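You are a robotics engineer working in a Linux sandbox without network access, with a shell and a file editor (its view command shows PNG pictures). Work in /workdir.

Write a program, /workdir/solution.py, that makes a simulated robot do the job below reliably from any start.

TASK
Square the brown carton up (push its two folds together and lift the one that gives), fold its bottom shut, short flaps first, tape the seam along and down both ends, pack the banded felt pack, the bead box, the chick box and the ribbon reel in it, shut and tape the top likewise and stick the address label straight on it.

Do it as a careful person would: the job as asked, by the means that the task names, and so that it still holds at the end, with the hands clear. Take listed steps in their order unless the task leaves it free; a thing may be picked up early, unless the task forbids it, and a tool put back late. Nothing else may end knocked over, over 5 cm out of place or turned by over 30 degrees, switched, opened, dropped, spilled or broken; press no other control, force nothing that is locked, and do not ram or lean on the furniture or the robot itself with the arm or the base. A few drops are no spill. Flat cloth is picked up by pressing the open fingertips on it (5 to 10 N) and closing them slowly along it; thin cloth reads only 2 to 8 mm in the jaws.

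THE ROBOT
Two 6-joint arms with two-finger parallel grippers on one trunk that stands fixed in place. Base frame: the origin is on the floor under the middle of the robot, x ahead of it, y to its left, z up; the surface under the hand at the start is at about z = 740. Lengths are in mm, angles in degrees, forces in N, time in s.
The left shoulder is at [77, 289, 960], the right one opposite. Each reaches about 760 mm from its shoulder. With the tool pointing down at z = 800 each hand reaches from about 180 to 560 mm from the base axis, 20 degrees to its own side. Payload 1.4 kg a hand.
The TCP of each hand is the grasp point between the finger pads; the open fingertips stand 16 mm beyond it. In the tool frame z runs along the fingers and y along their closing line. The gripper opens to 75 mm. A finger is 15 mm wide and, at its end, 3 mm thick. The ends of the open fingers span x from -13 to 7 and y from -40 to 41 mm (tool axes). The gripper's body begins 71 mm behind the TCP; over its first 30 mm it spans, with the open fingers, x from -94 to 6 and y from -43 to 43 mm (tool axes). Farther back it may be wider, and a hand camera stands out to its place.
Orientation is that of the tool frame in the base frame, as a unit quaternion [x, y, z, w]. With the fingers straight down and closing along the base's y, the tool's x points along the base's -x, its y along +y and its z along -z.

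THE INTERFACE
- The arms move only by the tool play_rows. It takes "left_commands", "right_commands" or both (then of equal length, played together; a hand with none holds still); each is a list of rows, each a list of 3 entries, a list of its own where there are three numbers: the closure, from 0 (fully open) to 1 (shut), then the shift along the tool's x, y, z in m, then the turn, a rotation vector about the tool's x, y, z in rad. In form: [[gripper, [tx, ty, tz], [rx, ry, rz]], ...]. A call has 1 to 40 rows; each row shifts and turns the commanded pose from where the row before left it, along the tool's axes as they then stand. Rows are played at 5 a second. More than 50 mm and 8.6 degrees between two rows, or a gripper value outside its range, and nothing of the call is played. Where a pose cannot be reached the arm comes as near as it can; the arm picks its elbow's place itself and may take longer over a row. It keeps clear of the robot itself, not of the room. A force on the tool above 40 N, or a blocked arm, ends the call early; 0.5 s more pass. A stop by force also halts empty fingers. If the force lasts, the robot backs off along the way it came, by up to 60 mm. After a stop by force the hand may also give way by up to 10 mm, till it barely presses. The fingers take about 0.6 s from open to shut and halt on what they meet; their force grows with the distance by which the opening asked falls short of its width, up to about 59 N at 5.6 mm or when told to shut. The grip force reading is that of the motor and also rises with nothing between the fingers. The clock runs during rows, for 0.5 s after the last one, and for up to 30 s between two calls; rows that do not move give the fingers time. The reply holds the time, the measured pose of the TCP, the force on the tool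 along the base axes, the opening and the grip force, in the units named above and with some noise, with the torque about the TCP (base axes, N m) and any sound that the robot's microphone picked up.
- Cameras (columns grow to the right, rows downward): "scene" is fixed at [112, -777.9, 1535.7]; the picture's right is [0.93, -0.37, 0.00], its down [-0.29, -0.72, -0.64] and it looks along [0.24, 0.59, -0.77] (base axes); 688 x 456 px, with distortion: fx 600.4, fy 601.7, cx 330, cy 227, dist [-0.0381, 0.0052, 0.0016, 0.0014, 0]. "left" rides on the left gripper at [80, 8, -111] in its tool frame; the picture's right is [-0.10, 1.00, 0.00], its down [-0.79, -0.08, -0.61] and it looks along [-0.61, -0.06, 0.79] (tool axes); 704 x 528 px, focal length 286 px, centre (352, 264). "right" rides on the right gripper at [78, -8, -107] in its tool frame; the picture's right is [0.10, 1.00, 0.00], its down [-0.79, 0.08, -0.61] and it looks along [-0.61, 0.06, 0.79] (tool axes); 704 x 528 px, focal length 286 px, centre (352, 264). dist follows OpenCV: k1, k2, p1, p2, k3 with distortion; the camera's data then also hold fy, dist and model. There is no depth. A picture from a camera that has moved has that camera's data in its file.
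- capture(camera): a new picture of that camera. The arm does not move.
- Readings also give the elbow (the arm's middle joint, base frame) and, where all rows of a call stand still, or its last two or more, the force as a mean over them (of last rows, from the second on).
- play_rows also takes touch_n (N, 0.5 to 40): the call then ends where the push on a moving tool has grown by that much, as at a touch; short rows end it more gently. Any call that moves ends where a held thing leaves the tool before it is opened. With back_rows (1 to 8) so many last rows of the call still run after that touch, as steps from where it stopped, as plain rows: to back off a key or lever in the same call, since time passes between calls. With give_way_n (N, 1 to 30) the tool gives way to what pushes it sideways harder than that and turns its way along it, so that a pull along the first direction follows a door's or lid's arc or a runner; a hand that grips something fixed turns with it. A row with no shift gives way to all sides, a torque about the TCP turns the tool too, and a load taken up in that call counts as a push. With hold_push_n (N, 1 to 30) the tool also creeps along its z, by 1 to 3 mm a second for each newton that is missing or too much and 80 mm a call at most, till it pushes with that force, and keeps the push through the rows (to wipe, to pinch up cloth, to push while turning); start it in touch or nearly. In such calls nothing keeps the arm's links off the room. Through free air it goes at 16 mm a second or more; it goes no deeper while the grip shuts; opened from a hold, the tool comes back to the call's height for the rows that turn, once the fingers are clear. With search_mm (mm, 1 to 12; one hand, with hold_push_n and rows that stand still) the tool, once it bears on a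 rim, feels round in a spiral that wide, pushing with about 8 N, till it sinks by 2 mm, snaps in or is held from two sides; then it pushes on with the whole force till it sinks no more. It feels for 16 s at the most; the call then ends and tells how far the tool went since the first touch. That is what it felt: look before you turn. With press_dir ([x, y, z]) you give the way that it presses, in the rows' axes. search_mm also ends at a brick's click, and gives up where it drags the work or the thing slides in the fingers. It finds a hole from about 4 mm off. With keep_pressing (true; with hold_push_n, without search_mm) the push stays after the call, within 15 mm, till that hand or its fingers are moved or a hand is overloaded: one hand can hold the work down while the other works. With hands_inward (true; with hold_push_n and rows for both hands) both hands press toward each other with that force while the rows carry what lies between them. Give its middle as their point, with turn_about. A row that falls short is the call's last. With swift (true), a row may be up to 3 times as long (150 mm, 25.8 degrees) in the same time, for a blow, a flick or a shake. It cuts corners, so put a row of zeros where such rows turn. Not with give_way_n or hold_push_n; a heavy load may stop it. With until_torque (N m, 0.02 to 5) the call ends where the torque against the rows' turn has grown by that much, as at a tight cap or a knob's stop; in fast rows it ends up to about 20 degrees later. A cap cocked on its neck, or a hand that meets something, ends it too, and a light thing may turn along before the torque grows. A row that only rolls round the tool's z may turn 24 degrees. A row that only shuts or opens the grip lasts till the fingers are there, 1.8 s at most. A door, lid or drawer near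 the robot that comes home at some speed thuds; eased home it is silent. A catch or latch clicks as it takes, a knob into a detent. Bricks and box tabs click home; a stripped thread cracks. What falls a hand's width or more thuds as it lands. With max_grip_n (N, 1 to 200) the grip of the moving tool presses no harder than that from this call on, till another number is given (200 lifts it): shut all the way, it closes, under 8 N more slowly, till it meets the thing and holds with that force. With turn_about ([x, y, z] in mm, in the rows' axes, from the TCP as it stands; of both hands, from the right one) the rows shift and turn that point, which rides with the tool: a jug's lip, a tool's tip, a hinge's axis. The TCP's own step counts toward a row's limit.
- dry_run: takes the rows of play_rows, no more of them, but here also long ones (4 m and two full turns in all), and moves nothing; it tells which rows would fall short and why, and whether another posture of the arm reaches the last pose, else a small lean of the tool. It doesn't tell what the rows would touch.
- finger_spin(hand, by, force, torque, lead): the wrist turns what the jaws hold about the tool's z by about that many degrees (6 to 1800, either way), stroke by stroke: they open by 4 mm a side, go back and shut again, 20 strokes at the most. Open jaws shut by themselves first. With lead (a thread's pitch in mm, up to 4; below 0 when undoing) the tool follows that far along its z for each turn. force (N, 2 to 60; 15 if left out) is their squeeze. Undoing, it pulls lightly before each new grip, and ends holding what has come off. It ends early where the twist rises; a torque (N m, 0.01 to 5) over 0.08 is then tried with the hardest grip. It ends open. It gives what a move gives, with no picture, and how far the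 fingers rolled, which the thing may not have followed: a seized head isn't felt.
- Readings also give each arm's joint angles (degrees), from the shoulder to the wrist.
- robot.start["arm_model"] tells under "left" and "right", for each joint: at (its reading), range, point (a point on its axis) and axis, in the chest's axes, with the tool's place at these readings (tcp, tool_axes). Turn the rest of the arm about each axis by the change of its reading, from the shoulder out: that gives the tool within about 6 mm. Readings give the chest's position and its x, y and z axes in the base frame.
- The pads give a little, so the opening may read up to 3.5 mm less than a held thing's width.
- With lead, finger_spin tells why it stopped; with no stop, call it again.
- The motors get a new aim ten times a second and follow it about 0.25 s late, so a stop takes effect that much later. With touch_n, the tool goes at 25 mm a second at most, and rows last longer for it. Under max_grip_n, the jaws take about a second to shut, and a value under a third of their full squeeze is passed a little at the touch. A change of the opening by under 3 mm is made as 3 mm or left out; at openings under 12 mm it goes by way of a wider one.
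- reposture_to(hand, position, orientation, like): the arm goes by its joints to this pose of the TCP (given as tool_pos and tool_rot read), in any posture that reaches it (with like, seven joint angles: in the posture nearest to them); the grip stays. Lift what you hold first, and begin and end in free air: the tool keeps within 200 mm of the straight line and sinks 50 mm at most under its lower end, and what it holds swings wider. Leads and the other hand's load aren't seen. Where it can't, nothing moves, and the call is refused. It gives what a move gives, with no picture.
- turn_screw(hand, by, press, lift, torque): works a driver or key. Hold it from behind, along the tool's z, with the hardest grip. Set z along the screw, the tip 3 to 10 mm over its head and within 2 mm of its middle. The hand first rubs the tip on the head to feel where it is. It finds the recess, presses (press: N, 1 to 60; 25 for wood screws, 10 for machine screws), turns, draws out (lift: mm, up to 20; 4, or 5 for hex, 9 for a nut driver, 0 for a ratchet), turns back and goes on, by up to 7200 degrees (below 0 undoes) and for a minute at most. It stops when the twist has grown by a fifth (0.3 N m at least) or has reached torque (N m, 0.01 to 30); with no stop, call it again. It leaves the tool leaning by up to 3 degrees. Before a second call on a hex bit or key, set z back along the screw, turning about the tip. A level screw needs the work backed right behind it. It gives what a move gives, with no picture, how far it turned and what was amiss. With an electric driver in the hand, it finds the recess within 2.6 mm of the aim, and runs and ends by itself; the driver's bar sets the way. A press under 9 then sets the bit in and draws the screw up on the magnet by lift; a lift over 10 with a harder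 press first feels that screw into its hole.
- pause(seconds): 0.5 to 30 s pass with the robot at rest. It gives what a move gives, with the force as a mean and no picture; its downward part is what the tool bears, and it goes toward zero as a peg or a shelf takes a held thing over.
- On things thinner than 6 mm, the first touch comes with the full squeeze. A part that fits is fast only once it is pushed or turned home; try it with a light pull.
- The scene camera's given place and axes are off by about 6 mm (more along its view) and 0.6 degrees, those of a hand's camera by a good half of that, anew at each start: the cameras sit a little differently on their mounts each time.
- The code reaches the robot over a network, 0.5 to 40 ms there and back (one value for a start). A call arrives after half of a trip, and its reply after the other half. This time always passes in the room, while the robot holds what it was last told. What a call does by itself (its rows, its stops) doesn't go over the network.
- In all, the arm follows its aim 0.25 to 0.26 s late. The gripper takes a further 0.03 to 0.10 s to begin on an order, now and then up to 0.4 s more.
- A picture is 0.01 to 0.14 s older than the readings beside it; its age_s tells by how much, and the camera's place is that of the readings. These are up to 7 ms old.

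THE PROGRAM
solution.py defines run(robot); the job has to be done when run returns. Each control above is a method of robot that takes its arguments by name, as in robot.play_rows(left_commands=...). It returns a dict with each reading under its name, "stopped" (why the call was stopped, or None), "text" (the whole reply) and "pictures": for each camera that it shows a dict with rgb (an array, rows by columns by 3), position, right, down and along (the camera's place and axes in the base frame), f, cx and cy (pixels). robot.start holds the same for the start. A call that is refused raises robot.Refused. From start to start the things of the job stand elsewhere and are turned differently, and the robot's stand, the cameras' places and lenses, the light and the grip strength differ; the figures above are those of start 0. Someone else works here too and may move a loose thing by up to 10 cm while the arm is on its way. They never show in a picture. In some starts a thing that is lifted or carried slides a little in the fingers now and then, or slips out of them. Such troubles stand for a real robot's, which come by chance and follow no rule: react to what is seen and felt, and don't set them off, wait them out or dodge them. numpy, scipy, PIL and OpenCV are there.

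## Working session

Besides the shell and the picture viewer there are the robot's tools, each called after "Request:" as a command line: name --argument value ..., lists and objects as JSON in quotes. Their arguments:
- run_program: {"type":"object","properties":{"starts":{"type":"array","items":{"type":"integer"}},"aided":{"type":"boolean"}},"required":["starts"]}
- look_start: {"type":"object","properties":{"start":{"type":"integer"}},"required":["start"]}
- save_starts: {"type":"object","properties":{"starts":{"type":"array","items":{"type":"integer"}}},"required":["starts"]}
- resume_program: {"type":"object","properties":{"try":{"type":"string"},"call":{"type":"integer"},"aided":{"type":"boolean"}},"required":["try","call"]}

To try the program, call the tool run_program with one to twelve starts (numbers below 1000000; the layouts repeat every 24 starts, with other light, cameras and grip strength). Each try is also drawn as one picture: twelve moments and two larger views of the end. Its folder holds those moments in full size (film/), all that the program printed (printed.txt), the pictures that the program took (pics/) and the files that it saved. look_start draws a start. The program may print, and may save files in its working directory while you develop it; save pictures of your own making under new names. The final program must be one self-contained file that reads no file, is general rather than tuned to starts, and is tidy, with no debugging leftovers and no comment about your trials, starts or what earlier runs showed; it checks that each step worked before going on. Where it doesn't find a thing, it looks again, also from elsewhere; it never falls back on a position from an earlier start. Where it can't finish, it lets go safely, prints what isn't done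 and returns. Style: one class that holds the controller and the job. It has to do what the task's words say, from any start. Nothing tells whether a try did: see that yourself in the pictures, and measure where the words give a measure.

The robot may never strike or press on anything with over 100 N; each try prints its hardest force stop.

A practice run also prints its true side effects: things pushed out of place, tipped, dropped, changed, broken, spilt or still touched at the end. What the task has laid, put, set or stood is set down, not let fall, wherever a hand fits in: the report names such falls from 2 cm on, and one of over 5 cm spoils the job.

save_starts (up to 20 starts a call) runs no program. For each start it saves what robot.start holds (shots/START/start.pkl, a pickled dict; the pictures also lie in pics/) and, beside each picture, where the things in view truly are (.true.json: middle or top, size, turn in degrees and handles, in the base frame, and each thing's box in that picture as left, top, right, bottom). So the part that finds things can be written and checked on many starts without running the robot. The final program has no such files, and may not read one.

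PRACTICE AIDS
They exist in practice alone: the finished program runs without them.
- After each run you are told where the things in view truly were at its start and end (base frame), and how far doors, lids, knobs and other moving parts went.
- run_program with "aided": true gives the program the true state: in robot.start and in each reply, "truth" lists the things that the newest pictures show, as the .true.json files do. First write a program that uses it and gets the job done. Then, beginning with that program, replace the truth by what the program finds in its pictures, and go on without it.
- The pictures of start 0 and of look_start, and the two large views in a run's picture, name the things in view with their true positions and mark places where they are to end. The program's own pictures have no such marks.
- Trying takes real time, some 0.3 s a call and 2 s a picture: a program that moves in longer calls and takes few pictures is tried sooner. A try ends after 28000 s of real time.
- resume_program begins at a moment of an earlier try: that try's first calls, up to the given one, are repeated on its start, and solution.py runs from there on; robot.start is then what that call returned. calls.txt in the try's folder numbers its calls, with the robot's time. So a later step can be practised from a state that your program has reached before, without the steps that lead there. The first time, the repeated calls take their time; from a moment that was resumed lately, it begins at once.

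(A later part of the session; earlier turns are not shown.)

```bash
cd /workdir && cat src/70_tape.py src/80_pack.py src/85_label.py
```

```text
    # ------------------------------------------------------------------ the tape gun

    def gun_grip(self, place, grip, heights):
        """Joint angles of the right arm for a grip on the lying gun, at these heights above it."""
        (origin, axes), (point, tool) = lying_gun(place), grip
        return self.solve("right", origin + apply(axes, point) + times(heights, Z), axes @ tool)

    def grasp_gun(self, grip):
        way = self.approach("gun", lambda: {"right": dict(q=self.gun_grip(self.places["gun"], grip, [70, 0]), opening=48)})["right"]
        self.settle("right", way["q"][1])
        if not 17 < self.jaws("right", 0) < 27:
            self.release_gun(self.places["gun"], grip)
            raise Trouble("the fingers missed the tape gun's handle")

    def release_gun(self, place, grip):
        self.let_go("right", 48)
        self.play({"right": self.gun_grip(place, grip, [30, 70]) + self.sag["right"]}, mm=20)
        self.note("gun", place)

    def slide_gun(self, choose):
        """Turn and slide the lying gun to the place that a function chooses; tells where it lay."""
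        self.grasp_gun(TURNING_GRIP)
        self.forget("gun")
        start, goal = self.places["gun"], choose()
        way = [self.gun_grip(between(start, goal, share, ROLL), TURNING_GRIP, height)
               for share, height in zip(np.linspace(0, 1, 6), (4, 6, 6, 6, 6, 0))]
        self.play({"right": way + self.sag["right"]}, mm=12, deg=4)
        self.release_gun(goal, TURNING_GRIP)
        return start

    def handy_place(self):
        """A place near the gun's own at which the hand can take it with the camera toward the nose, as taping needs."""
        start = self.places["gun"]

        def moved(step):
            return start + step - np.pad(((turn(Z, start[2] + step[2]) - turn(Z, start[2])) @ ROLL)[:2], (0, 1))

        def room(step):
            q = np.vstack([self.gun_grip(moved(step), grip, [height, 0]) for grip, height in ((TAPING_GRIP, 90), (TURNING_GRIP, 70))])
            aside = 0.1 if self.ashore(patch(moved(step), -150, -50, 110)) > 10 else -0.3
            return (min(margin(q).min(), self.clearance("right", q, [self.blocks["beam"]]).min(), 18)
                    - np.abs(step) @ vec(0.04, -aside, 0.02))

        return moved(max(np.column_stack(combinations((0, -40, -80), (0, -20), range(-20, 91, 5))), key=room))

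    def take_gun(self):
        self.grasp_gun(TAPING_GRIP)
        gun = lying_gun(self.places["gun"])
        position, tool = self.pose("right")
        point, axes = TAPING_GRIP
        held = tool.T @ gun[1]
        held = frame(held[:, 2] - Y * held[1, 2], held[:, 0] - Y * held[1, 0])
        self.gun_in_hand = -held @ (gun[1].T @ (position - gun[0]) * vec(1, 0, 1) + point * Y), held
        self.hold("right", "gun", load=np.column_stack([self.gun_in_hand[0] + GUN_BALLS[:, :3] @ held.T, GUN_BALLS[:, 3]]))
        if not self.play({"right": self.gun_grip(self.places["gun"], TAPING_GRIP, [40, 90]) + self.sag["right"]}, mm=12):
            raise Trouble("the tape gun slipped")

    def gun_aim(self, origin, axes, force=0 * Z, weight=GUN_WEIGHT):
        """The aim at which the held gun's roller stands at a place and pushes with a force."""
        point, held = self.gun_in_hand
        q = self.solve("right", origin, axes @ held.T, point)
        return self.loaded("right", q, force, point) + self.loaded("right", q, weight * Z, point + held @ GUN_MASS) - q

    def lay_gun(self):
        origin, axes = lying_gun(self.places["gun"])
        self.travel({"right": self.gun_aim(origin + 60 * Z, axes)})
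        self.play({"right": [self.gun_aim(origin + 8 * Z, axes), self.gun_aim(origin, axes, weight=0)]}, mm=8)
        self.release_gun(self.places["gun"], TAPING_GRIP)

    # ------------------------------------------------------------------ taping

    def roll(self, lane, along, height, tilt, into=None, push=0.0, feel=True, mm=6.0):
        """One step of the roller in the plane of the seam: it pushes into a face and keeps its place otherwise.

        The lane holds the carton's pose, the force found so far, how far off its faces were felt and the tape's
        sounds. Tells by how much the roller missed its place.
        """
        centre, axes = lane["box"]
        point = self.gun_in_hand[0]
        place, force = vec(along, 0, height) + lane["shift"], lane["force"]
        if into is not None:
            place, force = place + GUN_GIVE * into * push, force + into * (push - force @ into)
        if not self.play({"right": [self.gun_aim(centre + axes @ place, axes @ rolling(tilt), axes @ force)]}, mm=mm):
            raise Trouble("the tape gun was stopped")
        lane["heard"] += re.findall("rip|snap", str(self.reading["heard"]))
        miss = place - axes.T @ (self.pose("right", point=point)[0] - centre)
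        if np.linalg.norm(miss / vec(50, 25, 60)) > 1:
            raise Trouble("the tape gun ran off the seam")
        motion = self.jacobian("right", self.angles("right"), point) @ axes
        lane["force"] = force + np.clip(0.8 * np.linalg.solve(1000 * motion.T @ (motion / STIFFNESS[:, None]), miss), -2, 2)
        if into is not None and feel:
            lane["shift"] = np.clip(lane["shift"] - into * (miss @ into), -12, 12)
        return miss

    def roller_angles(self, lane, along, height, tilt):
        centre, axes = lane["box"]
        return self.gun_aim(centre + axes @ vec(along, 0, height), axes @ rolling(tilt), weight=0)

    def new_lane(self):
        centre, axes = self.box
        return dict(box=(centre, axes * vec(-1, -1, 1)), force=0 * Z, shift=0 * Z, heard=[])

    def hold_flaps(self):
        """The left hand's open fingertips shut both long flaps and hold the carton down."""

        def planner():
            blocks = self.surroundings("carton") + [whole_carton(self.box, (FLAP, 0))]
            knots = [hold_knot(self.box, *step, blocks) for step in ((75, 0), (45, 0), (25, 6), (10, 11), (0, 16))]
            beside = self.roller_angles(self.new_lane(), -98, ON_TOP, -5)
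            return {"left": self.plan("left", knots, TIP, 60, beside, rigid=True, touching=True)}

        self.track(self.approach("carton", planner), range(1, 5), gain=0.5, most=20)
        self.expect(self.box, SHUT, self.bends[5:])

    def hold_top(self, beside):
        """The left hand's shut fingertips hold the carton down on its tape, out of the gun's way."""
        centre, axes = self.box
        blocks = self.surroundings("carton") + [whole_carton(self.box, (FLAP, 0))]
        tools = ATTITUDES[ATTITUDES[:, 2, 2] < -cos(45)]
        ways = []
        for along, across in ((0, 10), (25, 10), (0, 35), (25, 35), (-20, 35), (0, 55)):
            spot = centre + axes @ vec(along, across, HALF_HEIGHT + CARD / 2)
            knots = [press_knot(spot + height * Z, Z, force, blocks, tools) for height, force in ((40, 0), (3, 0), (0, 15))]
            ways.append(self.plan("left", knots, TIP, 0, dict(q=beside, opening=22), rigid=True, touching=True))
        if not any(ways):
            raise Trouble("the left hand finds no way to hold the carton")
        way = min(filter(None, ways), key=lambda way: way["cost"])
        self.arrive({"left": way})
        self.follow({"left": way}, [1, 2])

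    def tape_up(self, lane):
        """Stick the tape on the right end wall, roll up it and set the roller on the seam."""
        centre, axes = lane["box"]
        self.travel({"right": self.gun_aim(centre + axes @ vec(-152, 0, -2), axes @ rolling(-3))})
        for along in (-145, -134):
            self.roll(lane, along, -3, -3)
        for push in (3, 4.5, 6, 7, 8):
            if push <= 6 or not lane["heard"]:
                self.roll(lane, -ON_WALL, -3, -3, X, push)
        for height, push in ((12, 5.5), (30, 5), (43, 4.5), (48, 2)):
            self.roll(lane, -ON_WALL, height, -3, X, push, feel=height < 40)
        if lane["heard"][-1:] != ["rip"]:
            raise Trouble("the tape didn't take on the end wall")
        lane["heard"] = ["rip"]
        self.roll(lane, -ON_WALL - 1, 58, -3, X, 1, feel=False)
        for along, height in ((-118, ON_TOP + 1), (-107, ON_TOP + 1), (-103, ON_TOP)):
            self.roll(lane, along, height, -3)
        for along, push in ((-101, 1), (-97, 4), (-89, 7), (-78, 9)):
            self.roll(lane, along, ON_TOP, -3, -Z, push)

    def tape_down(self, lane):
        """Roll over the left edge and down the end wall; tells whether the tape came all this way in one piece."""
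        for along, push in ((98, 7), (104, 4), (117, 1)):
            lane["force"][0] *= 0.5 + push / 14
            if self.roll(lane, along, ON_TOP, -52, -Z, push, feel=False)[2] > 6:
                break
        lane["force"][2] = 0
        self.roll(lane, ON_WALL + 2, 50, -52, -X, 0, feel=False)
        for height, push in ((44, 2), (41, 5), (27, 5.5), (14, 5.5)):
            self.roll(lane, ON_WALL, height, -52, -X, push, feel=height < 44)
        whole = "snap" not in lane["heard"]
        self.roll(lane, ON_WALL, -1, -52, -X, 5.5)
        return whole

    def cut_tape(self, lane):
        """Tip the blade into the tape till it snaps, and back off."""
        for push in (3.5, 1):
            for height, tilt in ((-1, -44), (-2, -37), (-3, -31), (-3, -25), (0, -18), (2, -12)):
                if lane["heard"][-1] == "rip":
                    self.roll(lane, ON_WALL, height, tilt, -X, push, feel=False)
            self.roll(lane, ON_WALL + 5, 0, -40, -X, 0, feel=False)
            if lane["heard"][-1] == "snap":
                return self.roll(lane, ON_WALL + 40, 40, -40, mm=12)
        raise Trouble("the tape wasn't cut")

    def tape(self):
        """With the gun in hand, tape up the right end wall, along the seam and down the left end wall, and cut."""
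        self.hold_flaps()
        lane = self.new_lane()
        self.tape_up(lane)
        self.lift_off("left", 60 * Z - 50 * self.box[1][:, 0])
        self.park("left")
        for along, tilt in ((-55, -12), (-25, -22), (5, -32), (35, -42), (65, -50), (90, -52)):
            self.roll(lane, along, ON_TOP, tilt, -Z, 8, mm=8)
        self.hold_top([self.roller_angles(lane, *step) for step in ((90, ON_TOP, -52), (ON_WALL, -3, -52), (ON_WALL, -3, -25))])
        whole = self.tape_down(lane)
        self.cut_tape(lane)
        self.lift_off("left", 50 * Z)
        self.park("left")
        if not whole:
            raise Trouble("the tape broke on the seam")

    def seal(self):
        """Tape the seam, lay the gun down and see whether the tape covers the seam all along."""
        self.bring(self.work, WORK_AZIMUTH)
        self.take_gun()
        self.tape()
        self.lay_gun()
        colours = self.on_top(self.see_flaps((90, 90, 80, 80)))
        taped = (np.abs(colours - np.nanmedian(colours)) > 0.08).any(0)
        if min(self.bends[3:5]) < 72 or taped[:, 33:42].mean() < 0.85:
            raise Trouble("the tape doesn't hold the seam")

    # ------------------------------------------------------------------ the goods

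    def plan_pick(self, hand, name, place, lean):
        """A way down to a thing, which the jaws take across its width; the hand leans by so much at the most."""
        centre, axes, half = bulk(name, place)[name]
        slanted = lean > 0
        tilt, roll, spin, aside = combinations(np.arange(-lean, lean + 1, 4), (-10, 0, 10) if slanted else (0,), spins(half),
                                               (-1, 0, 1) if slanted and half[0] > half[1] else (0,))
        tool = axes @ turn(Z, spin) @ DOWN @ turn(Y, tilt) @ turn(X, roll)
        tip = TIP + times(np.where(half[0] > half[1], 4, -1), X)
        depth = np.minimum(13 + np.abs(roll) / 2 + np.abs(tilt) / 10, 2 * half[2] - 5 - np.abs(roll) / 2 - 10 * np.abs(sin(tilt)))
        place = centre + times(half[2] - depth, Z) + times(aside * (half[0] - 17), axes[:, 0])
        knots = [dict(place=place + times(height, unit(Z - tool[:, :, 2])), axes=tool, blocks=self.surroundings(name),
                      dislike=np.abs(tilt) / 6 + np.abs(roll) / 3 + 6 * np.abs(aside)) for height in (80, 40, 0)]
        return self.plan(hand, knots, tip, min(2 * half[1] + 22, STROKE), PARKED, rigid=True, touching=True)

    def pick(self, hand, name, lean):
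        """Take a thing and lift it."""
        way = self.approach(name, lambda: {hand: self.plan_pick(hand, name, self.places[name], lean)})[hand]
        centre, axes, half = self.blocks[name]
        self.follow({hand: way}, [1], mm=15)
        self.settle(hand, way["q"][2])
        position, tool = self.pose(hand)
        squeeze, give = (9, 18) if name == "felt pack" else (20, 8)
        if not -give < self.jaws(hand, 0, max_grip_n=squeeze) - 2 * half[1] < 4:
            self.let_go(hand, way["opening"])
            self.follow({hand: way}, [1, 0], mm=20)
            raise Trouble(f"the fingers missed the {name}")
        point, held = tool.T @ (centre - position) * vec(1, 0, 1), frame(tool[2] * vec(1, 0, 1), X + 0.01 * Z)
        balls = filled(half)
        self.hold(hand, name, (point, held), np.column_stack([point + balls[:, :3] @ held.T, balls[:, 3]]))
        self.follow({hand: way}, [1, 0], mm=20)

    def plan_set(self, hand, name, grip, place):
        """A way on which a held thing comes down on the table."""
        (point, held), (centre, axes, half) = grip, bulk(name, place)[name]
        knots = [dict(place=centre + height * Z, axes=axes @ turn(Z, spins(half)) @ held.T, blocks=self.surroundings("table"))
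                 for height in (70, 20, 0)]
        return self.plan(hand, knots, point, 2 * half[1] + 14, self.angles(OTHER[hand]), rigid=True)

    def move_thing(self, name, places):
        """Take a thing to the first of some places that the hand can reach."""
        hand, = self.best_hand(lambda hand: self.plan_pick(hand, name, self.places[name], MOST_LEAN))
        self.pick(hand, name, MOST_LEAN)
        self.set_down(hand, places)

    def set_down(self, hand, places):
        name, grip = self.held[hand]
        for place in chain(places, [self.places[name]]):
            way = self.plan_set(hand, name, grip, place)
            if way:
                break
        else:
            raise Trouble(f"there is no room for the {name}")
        self.arrive({hand: {**way, "opening": 0}})
        self.follow({hand: way}, [1], mm=15)
        self.settle(hand, way["q"][2])
        self.let_go(hand, way["opening"])
        self.note(name, place)
        self.follow({hand: way}, [1, 0], mm=20)

    def plan_stow(self, box, name, grip):
        """A way on which the right hand lowers a thing into the carton.

        The short flaps will sweep both ends of the carton, so the things lie in two stacks across its middle. The
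        hand nearly fills the carton; it leans so as to reach the sides.
        """
        (centre, axes), (point, held), half = box, grip, GOODS[name]
        side, out, under = STOWAGE[name]
        floor = TABLE + FLOOR + (2 * GOODS[under][2] if under else 0)
        last = axes @ turn(X, side * 18) @ frame(-Z, -X)
        place = vec(*centre[:2], floor + 3 + np.abs(last[2] @ held) @ half) + axes @ vec(6, side * out, 0) - last @ (point * Z)
        blocks = self.surroundings("carton") + open_carton(box, dict.fromkeys(FLAPS, 0))
        knots = []
        for height in (205, 170, 135, 105, 80, 60, 40, 22, 0):
            pitch, ahead, back, rise = combinations(np.arange(0, height / 5 + 1, 5), np.arange(0, height / 6 + 1, 8),
                                                    np.linspace(0, min(height / 3, out), 4), (0,) if height else (0, 3, 6, 9))
            knots.append(dict(place=place + times(height + rise, Z) + times(ahead, axes[:, 0]) - times(side * back, axes[:, 1]),
                              axes=axes @ turn(X, side * 18) @ turn(Y, -pitch) @ frame(-Z, -X), blocks=blocks, dislike=rise / 3))
        way = self.plan("right", knots, 0 * Z, 2 * half[1] + 7, PARKED)
        return way and {**way, "opening": 0}

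    def stow(self):
        name, grip = self.held["right"]
        ways = self.approach("carton", lambda: {"right": self.plan_stow(self.box, name, grip)})
        self.follow(ways, [1, 2], mm=16)
        trim = self.track(ways, range(3, 9), gain=0.5, most=4, mm=12)
        self.let_go("right", 2 * GOODS[name][1] + 7)
        self.forget(name)
        self.follow(ways, range(7, -1, -1), trim=trim, mm=16)

    def handovers(self, name):
        """Places beside the carton from which the right hand can take a thing upright."""
        for y, x, azimuth in zip(*combinations((-40, -70, -10, 20), (400, 370, 430), (-20, -45, 5, 30, -70))):
            if self.ashore(bulk(name, (x, y, azimuth))[name]) > 10 and self.plan_pick("right", name, (x, y, azimuth), 0):
                yield vec(x, y, azimuth)

    def shows_inside(self, name, view):
        """Whether a thing's colour shows inside the open carton."""
        pixels = np.argwhere(view.mask(name))[:, ::-1]
        origin, axes = view.camera(self.error[view.hand])
        rays = view.rays(pixels) @ axes.T
        rim = origin + times((self.box[0][2] + HALF_HEIGHT - origin[2]) / rays[:, 2], rays)
        return (np.abs((rim - self.box[0]) @ self.box[1]) < OUTSIDE + 5 * Z).all(1).sum() > 120

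    def look_inside(self, name):
        self.park("left")
        return self.shows_inside(name, *self.overview(self.box[0] + 20 * Z, ["right"], 0))

    def pack(self, name):
        if self.attempt and self.look_inside(name):
            return self.forget(name)
        self.bring(PACKING[:2], PACKING[2])
        for _ in range(3):
            if not self.plan_pick("right", name, self.places[name], 0):
                self.move_thing(name, chain(self.handovers(name), self.free_places(name, [], WORK)))
        self.pick("right", name, 0)
        self.stow()
        if not (self.shows_inside(name, self.view("right")) or self.look_inside(name)):
            self.note(name, self.places[name])
            raise Trouble(f"the {name} doesn't show in the carton")

    # ------------------------------------------------------------------ the label

    def label_goal(self):
        """The label's middle on the carton and its axes; the end by which it is held lies to the left."""
        centre, axes = self.box
        return centre + axes @ LABEL_SPOT, axes @ turn(Z, -90)

    def lay_knots(self, grips, pitch):
        """Knots at which the drooping label's free end comes down on its place and the rest follows."""
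        length, blocks = 2 * LABEL[1] - PINCH, self.surroundings("carton") + [whole_carton(self.box, (2, 2))]
        steps = [(1, 45), (1, 6), (0.75, 0), (0.5, 0), (0.25, 0), (0, 0)]
        slopes = [7 + share * (pitch + DROOP - 7) for share, _ in steps]
        places = [times(LABEL[1] - length * cos(slope), Y) + times(length * sin(slope) + height, Z) for slope, (_, height) in zip(slopes, steps)]
        places += [places[-1] + step for step in (vec(0, -25, 6), vec(0, -60, 45))]
        return [{**label_knot(self.label_goal(), grips, pitch, place, blocks), "dislike": (pitch - 28) / 5} for place in places]

    def take_label(self):
        """The left hand pinches the end of the label that stands out of the feeder, and draws it off."""
        swivel, side, pitch, later = combinations(range(-30, 31, 10), (1, -1), (10, 20, 30, 40), (30, 38))
        grips = turn(Z, swivel) @ frame(Y, times(side, X))

        def planner():
            origin, axes = on_table(self.places["feeder"])
            knots = [label_knot((origin + axes @ LABEL_PLACE, axes), grips, pitch, (PINCH - LABEL[1]) * Y + height * Z
                                + apply(turn(X, -pitch), -back * Y), self.surroundings("feeder label"))
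                     for back, height in ((70, 10), (25, 0), (0, 0), (30, 12), (85, 55))]
            knots[0]["dislike"] = np.abs(swivel) / 10 + np.abs(pitch - 20) / 10
            return {"left": self.plan("left", knots + self.lay_knots(grips, later), TIP, 0, PARKED, rigid=True, touching=True)}

        ways = self.approach("feeder", lambda: {hand: way and {**way, "opening": 34} for hand, way in planner().items()})
        self.follow(ways, [1])
        self.settle("left", ways["left"]["q"][2])
        self.jaws("left", 0)
        self.hold("left", "label", grips[ways["left"]["index"]][None], LABEL_BALLS)
        self.follow(ways, [3, 4])

    def plan_dabs(self, spots, opening, beside):
        """A way on which the right hand's two fingertips press the label on at these spots along it, one by one."""
        (centre, axes), blocks = self.label_goal(), self.surroundings("carton") + [whole_carton(self.box, (2, 2))]
        lean, side = combinations(range(-30, 31, 5), (1, -1))
        tool = axes @ turn(X, lean) @ frame(-Z, times(side, Y))
        steps = [(spots[0], 45, 0)] + [(along, *step) for along in spots for step in ((7, 0), (0, 6), (7, 0))] + [(spots[-1], 45, 0)]
        knots = [dict(place=centre + along * axes[:, 1] + times(height + 7.5 * np.abs(sin(lean)), Z), axes=tool, force=-force * Z,
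                      blocks=blocks, dislike=np.abs(lean) / 100) for along, height, force in steps]
        return self.plan("right", knots, TIP, opening, beside, rigid=True, touching=True)

    def dab(self, spots, opening, lift=True):
        way = self.plan_dabs(spots, opening, self.angles("left"))
        if way is None:
            raise Trouble("the right hand finds no way to press the label on")
        self.arrive({"right": way})
        self.follow({"right": way}, range(1, len(way["q"]) - (0 if lift else 2)))
        return way

    def stick_label(self):
        """Lay the label on the carton; the right hand holds it down while the left one lets go, and presses it all over."""
        (_, grip), pitch = self.held["left"], vec(30, 38)
        ways = self.approach("carton", lambda: {"left": self.plan(
            "left", self.lay_knots(grip, pitch), TIP, 0, PARKED, rigid=True, touching=True)})
        self.settle("left", ways["left"]["q"][1])
        self.follow(ways, range(2, 6), mm=5)
        self.lose("left")
        way = self.dab((50, 38, 26, 14), 22, lift=False)
        self.let_go("left", 14)
        self.follow(ways, [6, 7], mm=5)
        self.follow({"right": way}, [-2, -1])
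        self.park("left")
        self.dab((2, -10, -22, -34, -44, -52), 22)
        self.dab(np.linspace(-51, 51, 9), 58)

    def see_label(self):
        """The label's middle and turn on the carton's top, or None if it doesn't show there."""
        white = np.nanmax(np.nan_to_num(self.on_top(self.locate("carton")), nan=0.19), 0) < 0.2
        contours = cv2.findContours(np.uint8(white), cv2.RETR_EXTERNAL, cv2.CHAIN_APPROX_NONE)[0]
        contour = max(contours, key=cv2.contourArea, default=None)
        if contour is None or cv2.contourArea(contour) < LABEL[0] * LABEL[1] / 2:
            return None
        (across, along), _, angle = cv2.minAreaRect(contour)
        return vec(2 * along - 104, 2 * across - 74, (angle + 45) % 90 - 45)

    def label(self):
        if self.held["left"] or not self.attempt or self.see_label() is None:
            if not self.held["left"]:
                self.take_label()
            self.stick_label()
        else:
            self.dab(np.linspace(51, -51, 9), 40)
        place = self.see_label()
        if place is None:
            raise Trouble("the label doesn't show on the carton")
        if abs(place[2]) > 8:
            print(f"The label sits {abs(place[2]):.0f} degrees askew.")
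```

```bash
cd /workdir && ./fk.sh 30; time python3 /tmp/m1.py 0 1 2 3 4 5
```

```text
 38  52.8 == step 0 find the things cpu 3
 47  66.7 == step 1 turn the tape gun to the hand cpu 0
 66 101.7 == step 2 square the carton up cpu 2
 76 123.7 == step 3 stand it bottom up cpu 1
 91 144.9 == step 4 fold the bottom's short flaps cpu 5
104 161.1 == step 5 crease the bottom's short flaps cpu 5
120 182.8 == step 6 fold the bottom's long flaps cpu 4
182 292.6 == step 7 tape the bottom cpu 5
188 310.2 == step 8 lay the carton down cpu 5
198 334.2 == step 9 stand it top up cpu 2
231 380.8 == step 10 pack the felt pack cpu 3
264 423.6 == step 11 pack the bead box cpu 2
297 467.4 == step 12 pack the chick box cpu 2
330 511.6 == step 13 pack the ribbon reel cpu 4
330 511.6 == step 14 choose a place for the packed carton cpu 0
354 545.7 == step 15 fold the top's short flaps cpu 6
367 561.9 == step 16 crease the top's short flaps cpu 3
383 583.0 == step 17 fold the top's long flaps cpu 4
445 693.6 == step 18 tape the top cpu 4
454 707.7 == step 19 put the tape gun back cpu 0
481 781.6 label seen [-1.0 -27.0 0.0]
481 781.6 == step 20 stick the label on cpu 3
482 784.5 == step 21 take the hands away cpu 0
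0 OK W [ 445. -115.] flat[300 -189 -86] chick[455 265 -30] flat[350 -140 -90] felt[400 -40 -20] bead[400 -40 -20] chick[400 -40 5] ribbon[400 -40 -20] t 818 cpu 64
1 OK W [ 445. -100.] flat[446 -100 -90] felt[400 -40 5] bead[400 -40 5] chick[400 -40 -20] ribbon[400 -40 -20] t 784 cpu 66
2 OK W [ 445. -100.] flat[370 -120 -75] chick[275 250 -90] flat[390 -115 -96] felt[400 -40 -20] bead[400 -40 30] chick[400 -40 30] t 804 cpu 72
3 OK W [ 435. -145.] flat[408 -252 -178] chick[485 220 -90] flat[393 -205 -133] flat[350 -190 -90] felt[370 -40 -20] bead[370 -70 5] chick[370 -40 -20] t 844 cpu 73
4 OK W [ 445. -100.] flat[430 -145 -99] flat[390 -140 -96] felt[400 -40 -20] chick[400 -40 -20] ribbon[400 -40 -20] t 778 cpu 75
5 OK W [ 445. -100.] flat[474 -164 -32] flat[425 -156 -77] flat[410 -140 -96] felt[400 -40 -20] bead[400 -40 -20] chick[400 -40 -20] t 797 cpu 75
real	7m6.261s
user	6m57.154s
sys	0m26.704s
```

```bash
cd /workdir && cat > /tmp/s1.py <<'E'
import sys; sys.path.insert(0,'/workdir')
from x3 import *
g=Blind(5); g.say=lambda *a:0; go(g,0,1)
for n in list(GOODS): g.forget(n)
rng=np.random.default_rng(1)
import collections
bad=collections.Counter()
for name in GOODS:
  half=GOODS[name]
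  for it in range(14):
    r=24*np.sqrt(rng.random()); a=rng.random()*360; d=r*heading(a)[:2]; sw=rng.uniform(-9,9)
    box=upright(*standing(PACKING[:2]+d,PACKING[2]+sw,HALF_HEIGHT+5)); g.expect(box,OPEN,SHUT)
    place=A(400,-40,-20); g.note(name,place); w=g.plan_pick('right',name,place,0); g.forget(name)
    centre,axes,_=bulk(name,place)[name]; position,tool=g.pose('right',w['q'][2]+rng.normal(size=6)*.4)
    point, held = tool.T @ (centre - position) * vec(1, 0, 1), frame(tool[2] * vec(1, 0, 1), X + 0.01 * Z)
    balls=filled(half); g.hold('right',name,(point,held),np.column_stack([point + balls[:, :3] @ held.T, balls[:, 3]]))
    s=g.plan_stow(g.box,name,(point,held))
    print(name[:5],f0(d),'%.0f'%sw,f1(point),'cost %.0f margin %.0f'%(s['cost'],margin(s['q']).min()) if s else 'FAIL')
    if not s and not bad[name]:
        explain(g); g.plan_stow(g.box,name,(point,held)); del g.plan
    bad[name]+=not s
    g.held['right']=None; g.load['right']=NO_LOAD
print(bad)
E
time python3 /tmp/s1.py
```

```text
felt  [16 -5] -6 [6.3 0.0 12.6] cost 27 margin 32
felt  [0 -4] 1 [5.5 0.0 17.1] cost 24 margin 30
felt  [-1 11] 5 [2.4 -0.0 11.0] cost 31 margin 31
felt  [7 11] 8 [6.0 0.0 10.9] cost 33 margin 29
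felt  [-5 -1] -1 [5.5 -0.0 17.1] cost 24 margin 30
felt  [-17 -1] 5 [1.6 0.0 13.4] cost 27 margin 30
felt  [9 5] 6 [3.5 -0.0 17.5] cost 25 margin 28
felt  [10 -17] -4 [5.2 0.0 13.9] cost 26 margin 31
felt  [-20 11] 2 [4.0 -0.0 13.6] cost 26 margin 32
felt  [1 -12] -5 [5.2 0.0 12.5] cost 27 margin 32
felt  [9 18] -2 [4.4 -0.0 14.8] cost 25 margin 31
felt  [-12 -17] -1 [-0.5 0.0 15.5] cost 26 margin 30
felt  [1 24] -4 [4.4 0.0 16.0] cost 25 margin 32
felt  [-8 -13] -1 [5.9 -0.0 13.0] cost 26 margin 31
bead  [2 8] -4 [5.5 0.0 19.0] cost 11 margin 37
bead  [-17 -12] 8 [10.2 -0.0 17.7] cost 11 margin 34
bead  [4 -17] -4 [5.2 0.0 14.9] cost 13 margin 37
bead  [16 16] 4 [4.8 0.0 15.6] cost 13 margin 36
bead  [-7 -18] 0 [5.0 0.0 15.0] cost 13 margin 36
bead  [-9 -11] -2 [5.5 -0.0 16.2] cost 12 margin 37
bead  [-19 7] -5 [1.4 0.0 18.1] cost 11 margin 37
bead  [-15 -16] -2 [-2.3 0.0 17.4] cost 11 margin 36
bead  [-10 -4] -2 [-3.1 0.0 18.1] cost 11 margin 37
bead  [-0 21] -8 [-1.1 -0.0 20.2] cost 10 margin 27
bead  [-5 -9] 1 [4.8 -0.0 18.0] cost 11 margin 36
bead  [8 9] -8 [5.4 -0.0 19.7] cost 10 margin 37
bead  [-10 -19] 6 [2.8 -0.0 18.4] cost 11 margin 34
bead  [-1 12] -4 [9.0 0.0 12.3] cost 14 margin 38
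chick [11 17] -2 [2.0 -0.0 21.7] cost 23 margin 14
chick [13 2] 6 [3.5 -0.0 26.9] cost 18 margin 29
chick [-8 13] 7 [10.6 0.0 20.3] cost 22 margin 18
chick [14 9] 2 [6.2 0.0 17.6] cost 28 margin 16
chick [10 17] -9 [8.6 -0.0 24.0] cost 21 margin 21
chick [3 5] -4 [1.7 0.0 16.3] FAIL
 no way right
   knot 0 reach 148 free 148 apart 148 rigid 148 margin 51 gap 73 arms 516 [11 0 108 37 118 8]
   knot 1 reach 109 free 109 apart 109 rigid 109 margin 44 gap 51 arms 518 [10 8 104 44 116 12]
   knot 2 reach 72 free 72 apart 72 rigid 72 margin 45 gap 37 arms 518 [10 10 108 43 114 15]
   knot 3 reach 60 free 60 apart 60 rigid 60 margin 45 gap 24 arms 518 [10 15 109 43 113 17]
   knot 4 reach 32 free 32 apart 32 rigid 32 margin 44 gap 21 arms 517 [9 21 107 44 111 18]
   knot 5 reach 24 free 24 apart 24 rigid 24 margin 42 gap 15 arms 517 [8 26 103 46 109 18]
   knot 6 reach 8 free 8 apart 8 rigid 8 margin 39 gap 8 arms 517 [7 32 100 49 107 19]
   knot 7 reach 8 free 4 apart 4 rigid 4 margin 43 gap 6 arms 517 [7 34 101 45 107 19]
   knot 8 reach 16 free 0 apart 0 rigid 0 margin 40 gap -1 arms -99 [6 41 96 48 105 20]
chick [21 8] -2 [3.5 0.0 16.3] FAIL
chick [17 7] -8 [4.9 -0.0 23.0] cost 22 margin 13
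chick [18 6] -8 [7.0 -0.0 22.2] cost 23 margin 13
chick [-1 -22] -7 [2.9 -0.0 23.1] cost 22 margin 14
chick [-17 -2] -0 [4.3 -0.0 24.5] cost 20 margin 28
chick [6 12] -0 [4.0 0.0 23.8] cost 21 margin 26
chick [8 -20] 8 [3.2 0.0 17.1] cost 24 margin 21
chick [6 19] -3 [-0.4 0.0 15.4] FAIL
ribbo [13 -5] 6 [-2.2 -0.0 16.2] cost 8 margin 14
ribbo [-8 1] 3 [-3.5 0.0 10.9] cost 10 margin 13
ribbo [-3 12] 8 [-1.2 0.0 13.8] cost 8 margin 14
ribbo [-14 10] -3 [-5.6 0.0 12.3] cost 9 margin 21
ribbo [-4 -24] 7 [-4.1 -0.0 17.1] cost 8 margin 14
ribbo [-1 17] -2 [-2.8 0.0 12.8] cost 9 margin 21
ribbo [-18 -7] 7 [-4.3 0.0 9.9] cost 11 margin 15
ribbo [-2 -9] 1 [-5.9 0.0 15.8] cost 8 margin 14
ribbo [0 -10] -3 [-2.1 -0.0 12.8] cost 9 margin 22
ribbo [-4 15] 8 [-8.2 0.0 9.0] cost 12 margin 14
ribbo [-3 21] 2 [-2.5 -0.0 15.4] cost 8 margin 22
ribbo [13 -10] -1 [-2.4 -0.0 13.2] cost 9 margin 23
ribbo [-13 -3] -2 [-6.0 -0.0 10.6] cost 11 margin 23
ribbo [2 -9] 3 [1.2 -0.0 14.6] cost 8 margin 14
Counter({'chick box': 3, 'felt pack': 0, 'bead box': 0, 'ribbon reel': 0})
real	0m8.051s
user	0m7.428s
sys	0m0.742s
```

```bash
cd /workdir && cat > /tmp/e.py <<'E'
import sys; sys.path.insert(0,'/workdir')
from ed import *
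sub(80,"np.linspace(0, min(height / 3, out), 4), (0,) if height else (0, 3, 6, 9))","np.linspace(0, min(5 + height / 3, out), 4), (0,) if height else (0, 3, 6, 9, 12))")
sub(80,"blocks=blocks, dislike=rise / 3))","blocks=blocks,\n                              dislike=rise / 3 + 3 * back * (height == 0)))")
E
python3 /tmp/e.py && python3 /tmp/s1.py | grep -E 'chick|Counter' && cp drv_all.py solution.py
```

```text
chick [11 17] -2 [2.0 -0.0 21.7] cost 23 margin 14
chick [13 2] 6 [3.5 -0.0 26.9] cost 18 margin 30
chick [-8 13] 7 [10.6 0.0 20.3] cost 23 margin 18
chick [14 9] 2 [6.2 0.0 17.6] cost 25 margin 16
chick [10 17] -9 [8.6 -0.0 24.0] cost 21 margin 22
chick [3 5] -4 [1.7 0.0 16.3] cost 29 margin 14
chick [21 8] -2 [3.5 0.0 16.3] cost 29 margin 14
chick [17 7] -8 [4.9 -0.0 23.0] cost 22 margin 13
chick [18 6] -8 [7.0 -0.0 22.2] cost 23 margin 13
chick [-1 -22] -7 [2.9 -0.0 23.1] cost 22 margin 14
chick [-17 -2] -0 [4.3 -0.0 24.5] cost 20 margin 29
chick [6 12] -0 [4.0 0.0 23.8] cost 21 margin 28
chick [8 -20] 8 [3.2 0.0 17.1] cost 24 margin 21
chick [6 19] -3 [-0.4 0.0 15.4] cost 31 margin 14
Counter({'felt pack': 0, 'bead box': 0, 'chick box': 0, 'ribbon reel': 0})
```

Request:
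run_program --starts '[1,13,3,16]' --aided true

```text
start 1: the program ran to its end; ended at 306 s after 155 calls; force stops 0; side effects: none; picture: runs/101_start1/film.png
truly, at the start (base frame, mm): brown carton middle [433.0, -105.0, 742.0], turned -90.0 degrees; banded felt pack middle [288.0, 242.0, 753.0], turned 80.0 degrees; brown carton inside top [391.0, -105.0, 818.0], turned -90.0 degrees; bead box middle [372.0, 131.0, 754.0], turned 160.0 degrees; chick box middle [629.0, 25.0, 757.0], turned 136.0 degrees; ribbon reel middle [415.0, 279.0, 752.0], turned 103.0 degrees; address label middle [588.0, 155.0, 815.0], turned -90.0 degrees; brown carton left bottom flap middle [351.0, -70.0, 748.0], turned to 0.0 degrees (shut 90.0, open 0.0); brown carton front bottom flap middle [347.0, -105.0, 742.0], turned to 0.0 degrees (shut 90.0, open 0.0); brown carton left wall middle [433.0, -70.0, 748.0], turned to 2.0 degrees (shut 90.0, open 0.0); brown carton back bottom flap middle [347.0, -255.0, 751.0], turned to 0.0 degrees (shut 90.0, open 0.0); brown carton back wall middle [433.0, -255.0, 751.0], turned to 178.0 degrees (shut 90.0, open 0.0); brown carton right bottom flap middle [351.0, -290.0, 744.0], turned to -0.0 degrees (shut 90.0, open 0.0); brown carton left top flap middle [515.0, -70.0, 748.0], turned to 0.0 degrees (shut 90.0, open 0.0); brown carton front top flap middle [519.0, -105.0, 742.0], turned to 0.0 degrees (shut 90.0, open 0.0); brown carton right wall middle [433.0, -290.0, 744.0], turned to 2.0 degrees (shut 90.0, open 0.0)
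truly, at the end (base frame, mm): brown carton middle [339.0, -143.0, 864.0], turned -39.0 degrees; banded felt pack middle [288.0, 242.0, 753.0], turned 80.0 degrees; brown carton inside top [388.0, -84.0, 906.0], turned -39.0 degrees; bead box middle [372.0, 131.0, 754.0], turned 160.0 degrees; chick box middle [629.0, 25.0, 757.0], turned 136.0 degrees; ribbon reel middle [415.0, 279.0, 752.0], turned 103.0 degrees; address label middle [588.0, 155.0, 815.0], turned -90.0 degrees; brown carton back bottom flap middle [424.0, -49.0, 939.0], turned to 44.8 degrees (shut 90.0, open 0.0); brown carton front bottom flap middle [357.0, -121.0, 937.0], turned to 48.8 degrees (shut 90.0, open 0.0); brown carton left bottom flap middle [332.0, -40.0, 908.0], turned to 89.8 degrees (shut 90.0, open 0.0); brown carton right bottom flap middle [448.0, -131.0, 909.0], turned to 88.6 degrees (shut 90.0, open 0.0); brown carton back wall middle [441.0, -28.0, 864.0], turned to 92.5 degrees (shut 90.0, open 0.0); brown carton left wall middle [304.0, -14.0, 864.0], turned to 87.5 degrees (shut 90.0, open 0.0); brown carton right wall middle [476.0, -157.0, 864.0], turned to 87.5 degrees (shut 90.0, open 0.0); brown carton back top flap middle [441.0, -29.0, 778.0], turned to 1.5 degrees (shut 90.0, open 0.0); brown carton left top flap middle [304.0, -14.0, 782.0], turned to -0.0 degrees (shut 90.0, open 0.0)
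truly, parts that move: brown carton left bottom flap turns from 90 (shut) to 0 (open) degrees: 0 at the start, -0.5 to 148.1 on the way, 89.8 at the end; brown carton front bottom flap turns from 90 (shut) to 0 (open) degrees: 0 at the start, -1.5 to 83.4 on the way, 48.8 at the end; brown carton left wall turns from 90 (shut) to 0 (open) degrees: 2 at the start, 2 to 135 on the way, 87.5 at the end; brown carton back bottom flap turns from 90 (shut) to 0 (open) degrees: 0 at the start, -18.2 to 77.2 on the way, 44.8 at the end; brown carton back wall turns from 90 (shut) to 0 (open) degrees: 178 at the start, 45 to 178 on the way, 92.5 at the end; brown carton right bottom flap turns from 90 (shut) to 0 (open) degrees: -0 at the start, -0 to 148.1 on the way, 88.6 at the end; brown carton left top flap turns from 90 (shut) to 0 (open) degrees: 0 at the start, 0 to 0 on the way, -0 at the end; brown carton front top flap turns from 90 (shut) to 0 (open) degrees: 0 at the start, -1 to 1.1 on the way, 0.3 at the end

start 13: the program ran to its end; ended at 1168 s after 576 calls; force stops 0; side effects: none; picture: runs/101_start13/film.png
truly, at the start (base frame, mm): brown carton middle [383.0, -105.0, 742.0], turned -90.0 degrees; banded felt pack middle [249.0, 94.0, 753.0], turned 108.0 degrees; brown carton inside top [341.0, -105.0, 818.0], turned -90.0 degrees; bead box middle [350.0, 100.0, 754.0], turned -49.0 degrees; chick box middle [423.0, 76.0, 757.0], turned -90.0 degrees; ribbon reel middle [273.0, 259.0, 752.0], turned -118.0 degrees; address label middle [538.0, 155.0, 815.0], turned -90.0 degrees; brown carton back wall middle [383.0, -255.0, 751.0], turned to 178.0 degrees (shut 90.0, open 0.0); brown carton back bottom flap middle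 [297.0, -255.0, 751.0], turned to 0.0 degrees (shut 90.0, open 0.0); brown carton front bottom flap middle [297.0, -105.0, 742.0], turned to 0.0 degrees (shut 90.0, open 0.0); brown carton left wall middle [383.0, -70.0, 748.0], turned to 2.0 degrees (shut 90.0, open 0.0); brown carton left bottom flap middle [301.0, -70.0, 748.0], turned to 0.0 degrees (shut 90.0, open 0.0); brown carton right wall middle [383.0, -290.0, 744.0], turned to 2.0 degrees (shut 90.0, open 0.0); brown carton right bottom flap middle [301.0, -290.0, 744.0], turned to -0.0 degrees (shut 90.0, open 0.0); brown carton back top flap middle [469.0, -255.0, 751.0], turned to 0.0 degrees (shut 90.0, open 0.0); brown carton front top flap middle [469.0, -105.0, 742.0], turned to 0.0 degrees (shut 90.0, open 0.0)
truly, at the end (base frame, mm): brown carton middle [391.0, -175.0, 790.0], turned 144.0 degrees; ribbon reel middle [419.0, -142.0, 792.0], turned 63.0 degrees; address label middle [538.0, 155.0, 815.0], turned -90.0 degrees; brown carton back top flap middle [466.0, -77.0, 862.0], turned to 51.4 degrees (shut 90.0, open 0.0); brown carton front top flap middle [408.0, -151.0, 861.0], turned to 52.4 degrees (shut 90.0, open 0.0); brown carton right top flap middle [377.0, -72.0, 835.0], turned to 89.4 degrees (shut 90.0, open 0.0); brown carton left top flap middle [498.0, -156.0, 835.0], turned to 88.2 degrees (shut 90.0, open 0.0); brown carton back wall middle [484.0, -53.0, 790.0], turned to 88.6 degrees (shut 90.0, open 0.0); brown carton right wall middle [346.0, -49.0, 790.0], turned to 91.4 degrees (shut 90.0, open 0.0); brown carton left wall middle [528.0, -179.0, 790.0], turned to 91.4 degrees (shut 90.0, open 0.0); brown carton right bottom flap middle [377.0, -72.0, 745.0],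 turned to 89.7 degrees (shut 90.0, open 0.0); brown carton left bottom flap middle [498.0, -156.0, 745.0], turned to 89.7 degrees (shut 90.0, open 0.0); label feeder middle [564.0, 155.0, 777.0], turned -90.0 degrees; red tape gun middle [609.0, -397.0, 769.0], turned 114.0 degrees; leaflet middle [777.0, -220.0, 873.0], turned -90.0 degrees
truly, parts that move: brown carton back wall turns from 90 (shut) to 0 (open) degrees: 178 at the start, 45 to 178 on the way, 88.6 at the end; brown carton back bottom flap turns from 90 (shut) to 0 (open) degrees: 0 at the start, -19.1 to 90.3 on the way, 90 at the end; brown carton front bottom flap turns from 90 (shut) to 0 (open) degrees: 0 at the start, -3 to 90.4 on the way, 90 at the end; brown carton left wall turns from 90 (shut) to 0 (open) degrees: 2 at the start, 2 to 135 on the way, 91.4 at the end; brown carton left bottom flap turns from 90 (shut) to 0 (open) degrees: 0 at the start, 0 to 149.7 on the way, 89.7 at the end; brown carton right wall turns from 90 (shut) to 0 (open) degrees: 2 at the start, 2 to 135 on the way, 91.4 at the end; brown carton right bottom flap turns from 90 (shut) to 0 (open) degrees: -0 at the start, -0 to 147.9 on the way, 89.7 at the end; brown carton back top flap turns from 90 (shut) to 0 (open) degrees: 0 at the start, -1.9 to 89.3 on the way, 51.4 at the end

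start 3: the program ran to its end; ended at 1367 s after 670 calls; force stops 0; side effects: none; picture: runs/101_start3/film.png
truly, at the start (base frame, mm): banded felt pack middle [374.0, 183.0, 753.0], turned 85.0 degrees; brown carton inside top [409.0, -212.0, 818.0], turned -178.0 degrees; bead box middle [194.0, 177.0, 754.0], turned 4.0 degrees; chick box middle [331.0, -30.0, 757.0], turned 91.0 degrees; ribbon reel middle [252.0, -7.0, 752.0], turned 90.0 degrees; address label middle [488.0, 55.0, 815.0], turned -90.0 degrees; brown carton back bottom flap middle [258.0, -172.0, 751.0], turned to 0.0 degrees (shut 90.0, open 0.0); brown carton back wall middle [260.0, -258.0, 751.0], turned to 178.0 degrees (shut 90.0, open 0.0); brown carton front bottom flap middle [408.0, -167.0, 742.0], turned to 0.0 degrees (shut 90.0, open 0.0); brown carton left bottom flap middle [443.0, -170.0, 748.0], turned to 0.0 degrees (shut 90.0, open 0.0); brown carton back top flap middle [263.0, -344.0, 751.0], turned to 0.0 degrees (shut 90.0, open 0.0); brown carton left wall middle [445.0, -253.0, 748.0], turned to 2.0 degrees (shut 90.0, open 0.0); label feeder middle [514.0, 55.0, 777.0], turned -90.0 degrees; brown carton front top flap middle [413.0, -340.0, 742.0], turned to 0.0 degrees (shut 90.0, open 0.0); brown carton left top flap middle [448.0, -335.0, 748.0], turned to 0.0 degrees (shut 90.0, open 0.0)
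truly, at the end (base frame, mm): brown carton middle [377.0, -207.0, 790.0], turned 139.0 degrees; address label middle [408.0, -171.0, 840.0], turned -130.0 degrees; brown carton front top flap middle [402.0, -178.0, 838.0], turned to 90.3 degrees (shut 90.0, open 0.0); brown carton left top flap middle [480.0, -197.0, 833.0], turned to 92.4 degrees (shut 90.0, open 0.0); brown carton left wall middle [510.0, -220.0, 790.0], turned to 88.1 degrees (shut 90.0, open 0.0); red tape gun middle [371.0, -622.0, 769.0], turned 5.0 degrees; brown carton back top flap middle [448.0, -117.0, 838.0], turned to 90.1 degrees (shut 90.0, open 0.0); brown carton right top flap middle [370.0, -99.0, 833.0], turned to 91.5 degrees (shut 90.0, open 0.0); brown carton right wall middle [340.0, -75.0, 790.0], turned to 88.1 degrees (shut 90.0, open 0.0); brown carton back wall middle [473.0, -88.0, 790.0], turned to 91.9 degrees (shut 90.0, open 0.0); leaflet middle [727.0, -320.0, 873.0], turned -90.0 degrees
truly, parts that move: brown carton back bottom flap turns from 90 (shut) to 0 (open) degrees: 0 at the start, -19.3 to 90.2 on the way, 90 at the end; brown carton back wall turns from 90 (shut) to 0 (open) degrees: 178 at the start, 45 to 178 on the way, 91.9 at the end; brown carton front bottom flap turns from 90 (shut) to 0 (open) degrees: 0 at the start, -1.9 to 90.3 on the way, 90 at the end; brown carton left bottom flap turns from 90 (shut) to 0 (open) degrees: 0 at the start, 0 to 146.5 on the way, 89.7 at the end; brown carton back top flap turns from 90 (shut) to 0 (open) degrees: 0 at the start, 0 to 90.2 on the way, 90.1 at the end; brown carton left wall turns from 90 (shut) to 0 (open) degrees: 2 at the start, 2 to 135 on the way, 88.1 at the end; brown carton front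 top flap turns from 90 (shut) to 0 (open) degrees: 0 at the start, -0.9 to 90.4 on the way, 90.3 at the end; brown carton left top flap turns from 90 (shut) to 0 (open) degrees: 0 at the start, -14.4 to 152.9 on the way, 92.4 at the end

start 16: the program ran to its end; ended at 416 s after 198 calls; force stops 0; side effects: none; picture: runs/101_start16/film.png
truly, at the start (base frame, mm): brown carton middle [491.0, -267.0, 742.0], turned -20.0 degrees; banded felt pack middle [532.0, 167.0, 753.0], turned -68.0 degrees; brown carton inside top [477.0, -307.0, 818.0], turned -20.0 degrees; bead box middle [384.0, -63.0, 754.0], turned 158.0 degrees; chick box middle [454.0, 33.0, 757.0], turned -11.0 degrees; ribbon reel middle [377.0, 174.0, 752.0], turned 122.0 degrees; address label middle [656.0, 50.0, 815.0], turned -117.0 degrees; brown carton left wall middle [458.0, -256.0, 748.0], turned to 2.0 degrees (shut 90.0, open 0.0); brown carton left bottom flap middle [430.0, -333.0, 748.0], turned to 0.0 degrees (shut 90.0, open 0.0); brown carton left top flap middle [485.0, -178.0, 748.0], turned to 0.0 degrees (shut 90.0, open 0.0); brown carton front bottom flap middle [462.0, -349.0, 742.0], turned to 0.0 degrees (shut 90.0, open 0.0); brown carton front top flap middle [520.0, -186.0, 742.0], turned to 0.0 degrees (shut 90.0, open 0.0); brown carton back wall middle [632.0, -318.0, 751.0], turned to 178.0 degrees (shut 90.0, open 0.0); brown carton back bottom flap middle [603.0, -399.0, 751.0], turned to 0.0 degrees (shut 90.0, open 0.0); brown carton back top flap middle [661.0, -236.0, 751.0], turned to 0.0 degrees (shut 90.0, open 0.0); brown carton right top flap middle [693.0, -252.0, 744.0], turned to -0.0 degrees (shut 90.0, open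 0.0)
truly, at the end (base frame, mm): brown carton middle [368.0, -192.0, 864.0], turned -31.0 degrees; banded felt pack middle [532.0, 167.0, 753.0], turned -68.0 degrees; bead box middle [344.0, 87.0, 754.0], turned -179.0 degrees; chick box middle [454.0, 34.0, 757.0], turned -11.0 degrees; ribbon reel middle [377.0, 174.0, 752.0], turned 122.0 degrees; address label middle [656.0, 50.0, 815.0], turned -117.0 degrees; brown carton back bottom flap middle [431.0, -84.0, 938.0], turned to 48.1 degrees (shut 90.0, open 0.0); brown carton front bottom flap middle [382.0, -168.0, 939.0], turned to 46.2 degrees (shut 90.0, open 0.0); brown carton left bottom flap middle [344.0, -87.0, 905.0], turned to 95.0 degrees (shut 90.0, open 0.0); brown carton back wall middle [446.0, -59.0, 864.0], turned to 89.3 degrees (shut 90.0, open 0.0); brown carton right bottom flap middle [470.0, -164.0, 908.0], turned to 90.5 degrees (shut 90.0, open 0.0); brown carton left wall middle [311.0, -68.0, 864.0], turned to 90.6 degrees (shut 90.0, open 0.0); brown carton right wall middle [503.0, -183.0, 864.0], turned to 90.7 degrees (shut 90.0, open 0.0); brown carton back top flap middle [445.0, -60.0, 778.0], turned to 2.0 degrees (shut 90.0, open 0.0); brown carton left top flap middle [311.0, -68.0, 782.0], turned to 0.3 degrees (shut 90.0, open 0.0); brown carton front top flap middle [368.0, -193.0, 778.0], turned to -0.9 degrees (shut 90.0, open 0.0)
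truly, parts that move: brown carton left wall turns from 90 (shut) to 0 (open) degrees: 2 at the start, 2 to 135 on the way, 90.6 at the end; brown carton left bottom flap turns from 90 (shut) to 0 (open) degrees: 0 at the start, 0 to 156.1 on the way, 95 at the end; brown carton left top flap turns from 90 (shut) to 0 (open) degrees: 0 at the start, 0 to 0.4 on the way, 0.3 at the end; brown carton front bottom flap turns from 90 (shut) to 0 (open) degrees: 0 at the start, -1.7 to 79.4 on the way, 46.2 at the end; brown carton front top flap turns from 90 (shut) to 0 (open) degrees: 0 at the start, -2.1 to 0.1 on the way, -0.9 at the end; brown carton back wall turns from 90 (shut) to 0 (open) degrees: 178 at the start, 45 to 178 on the way, 89.3 at the end; brown carton back bottom flap turns from 90 (shut) to 0 (open) degrees: 0 at the start, -16.8 to 82.4 on the way, 48.1 at the end; brown carton back top flap turns from 90 (shut) to 0 (open) degrees: 0 at the start, 0 to 3.2 on the way, 2 at the end
```

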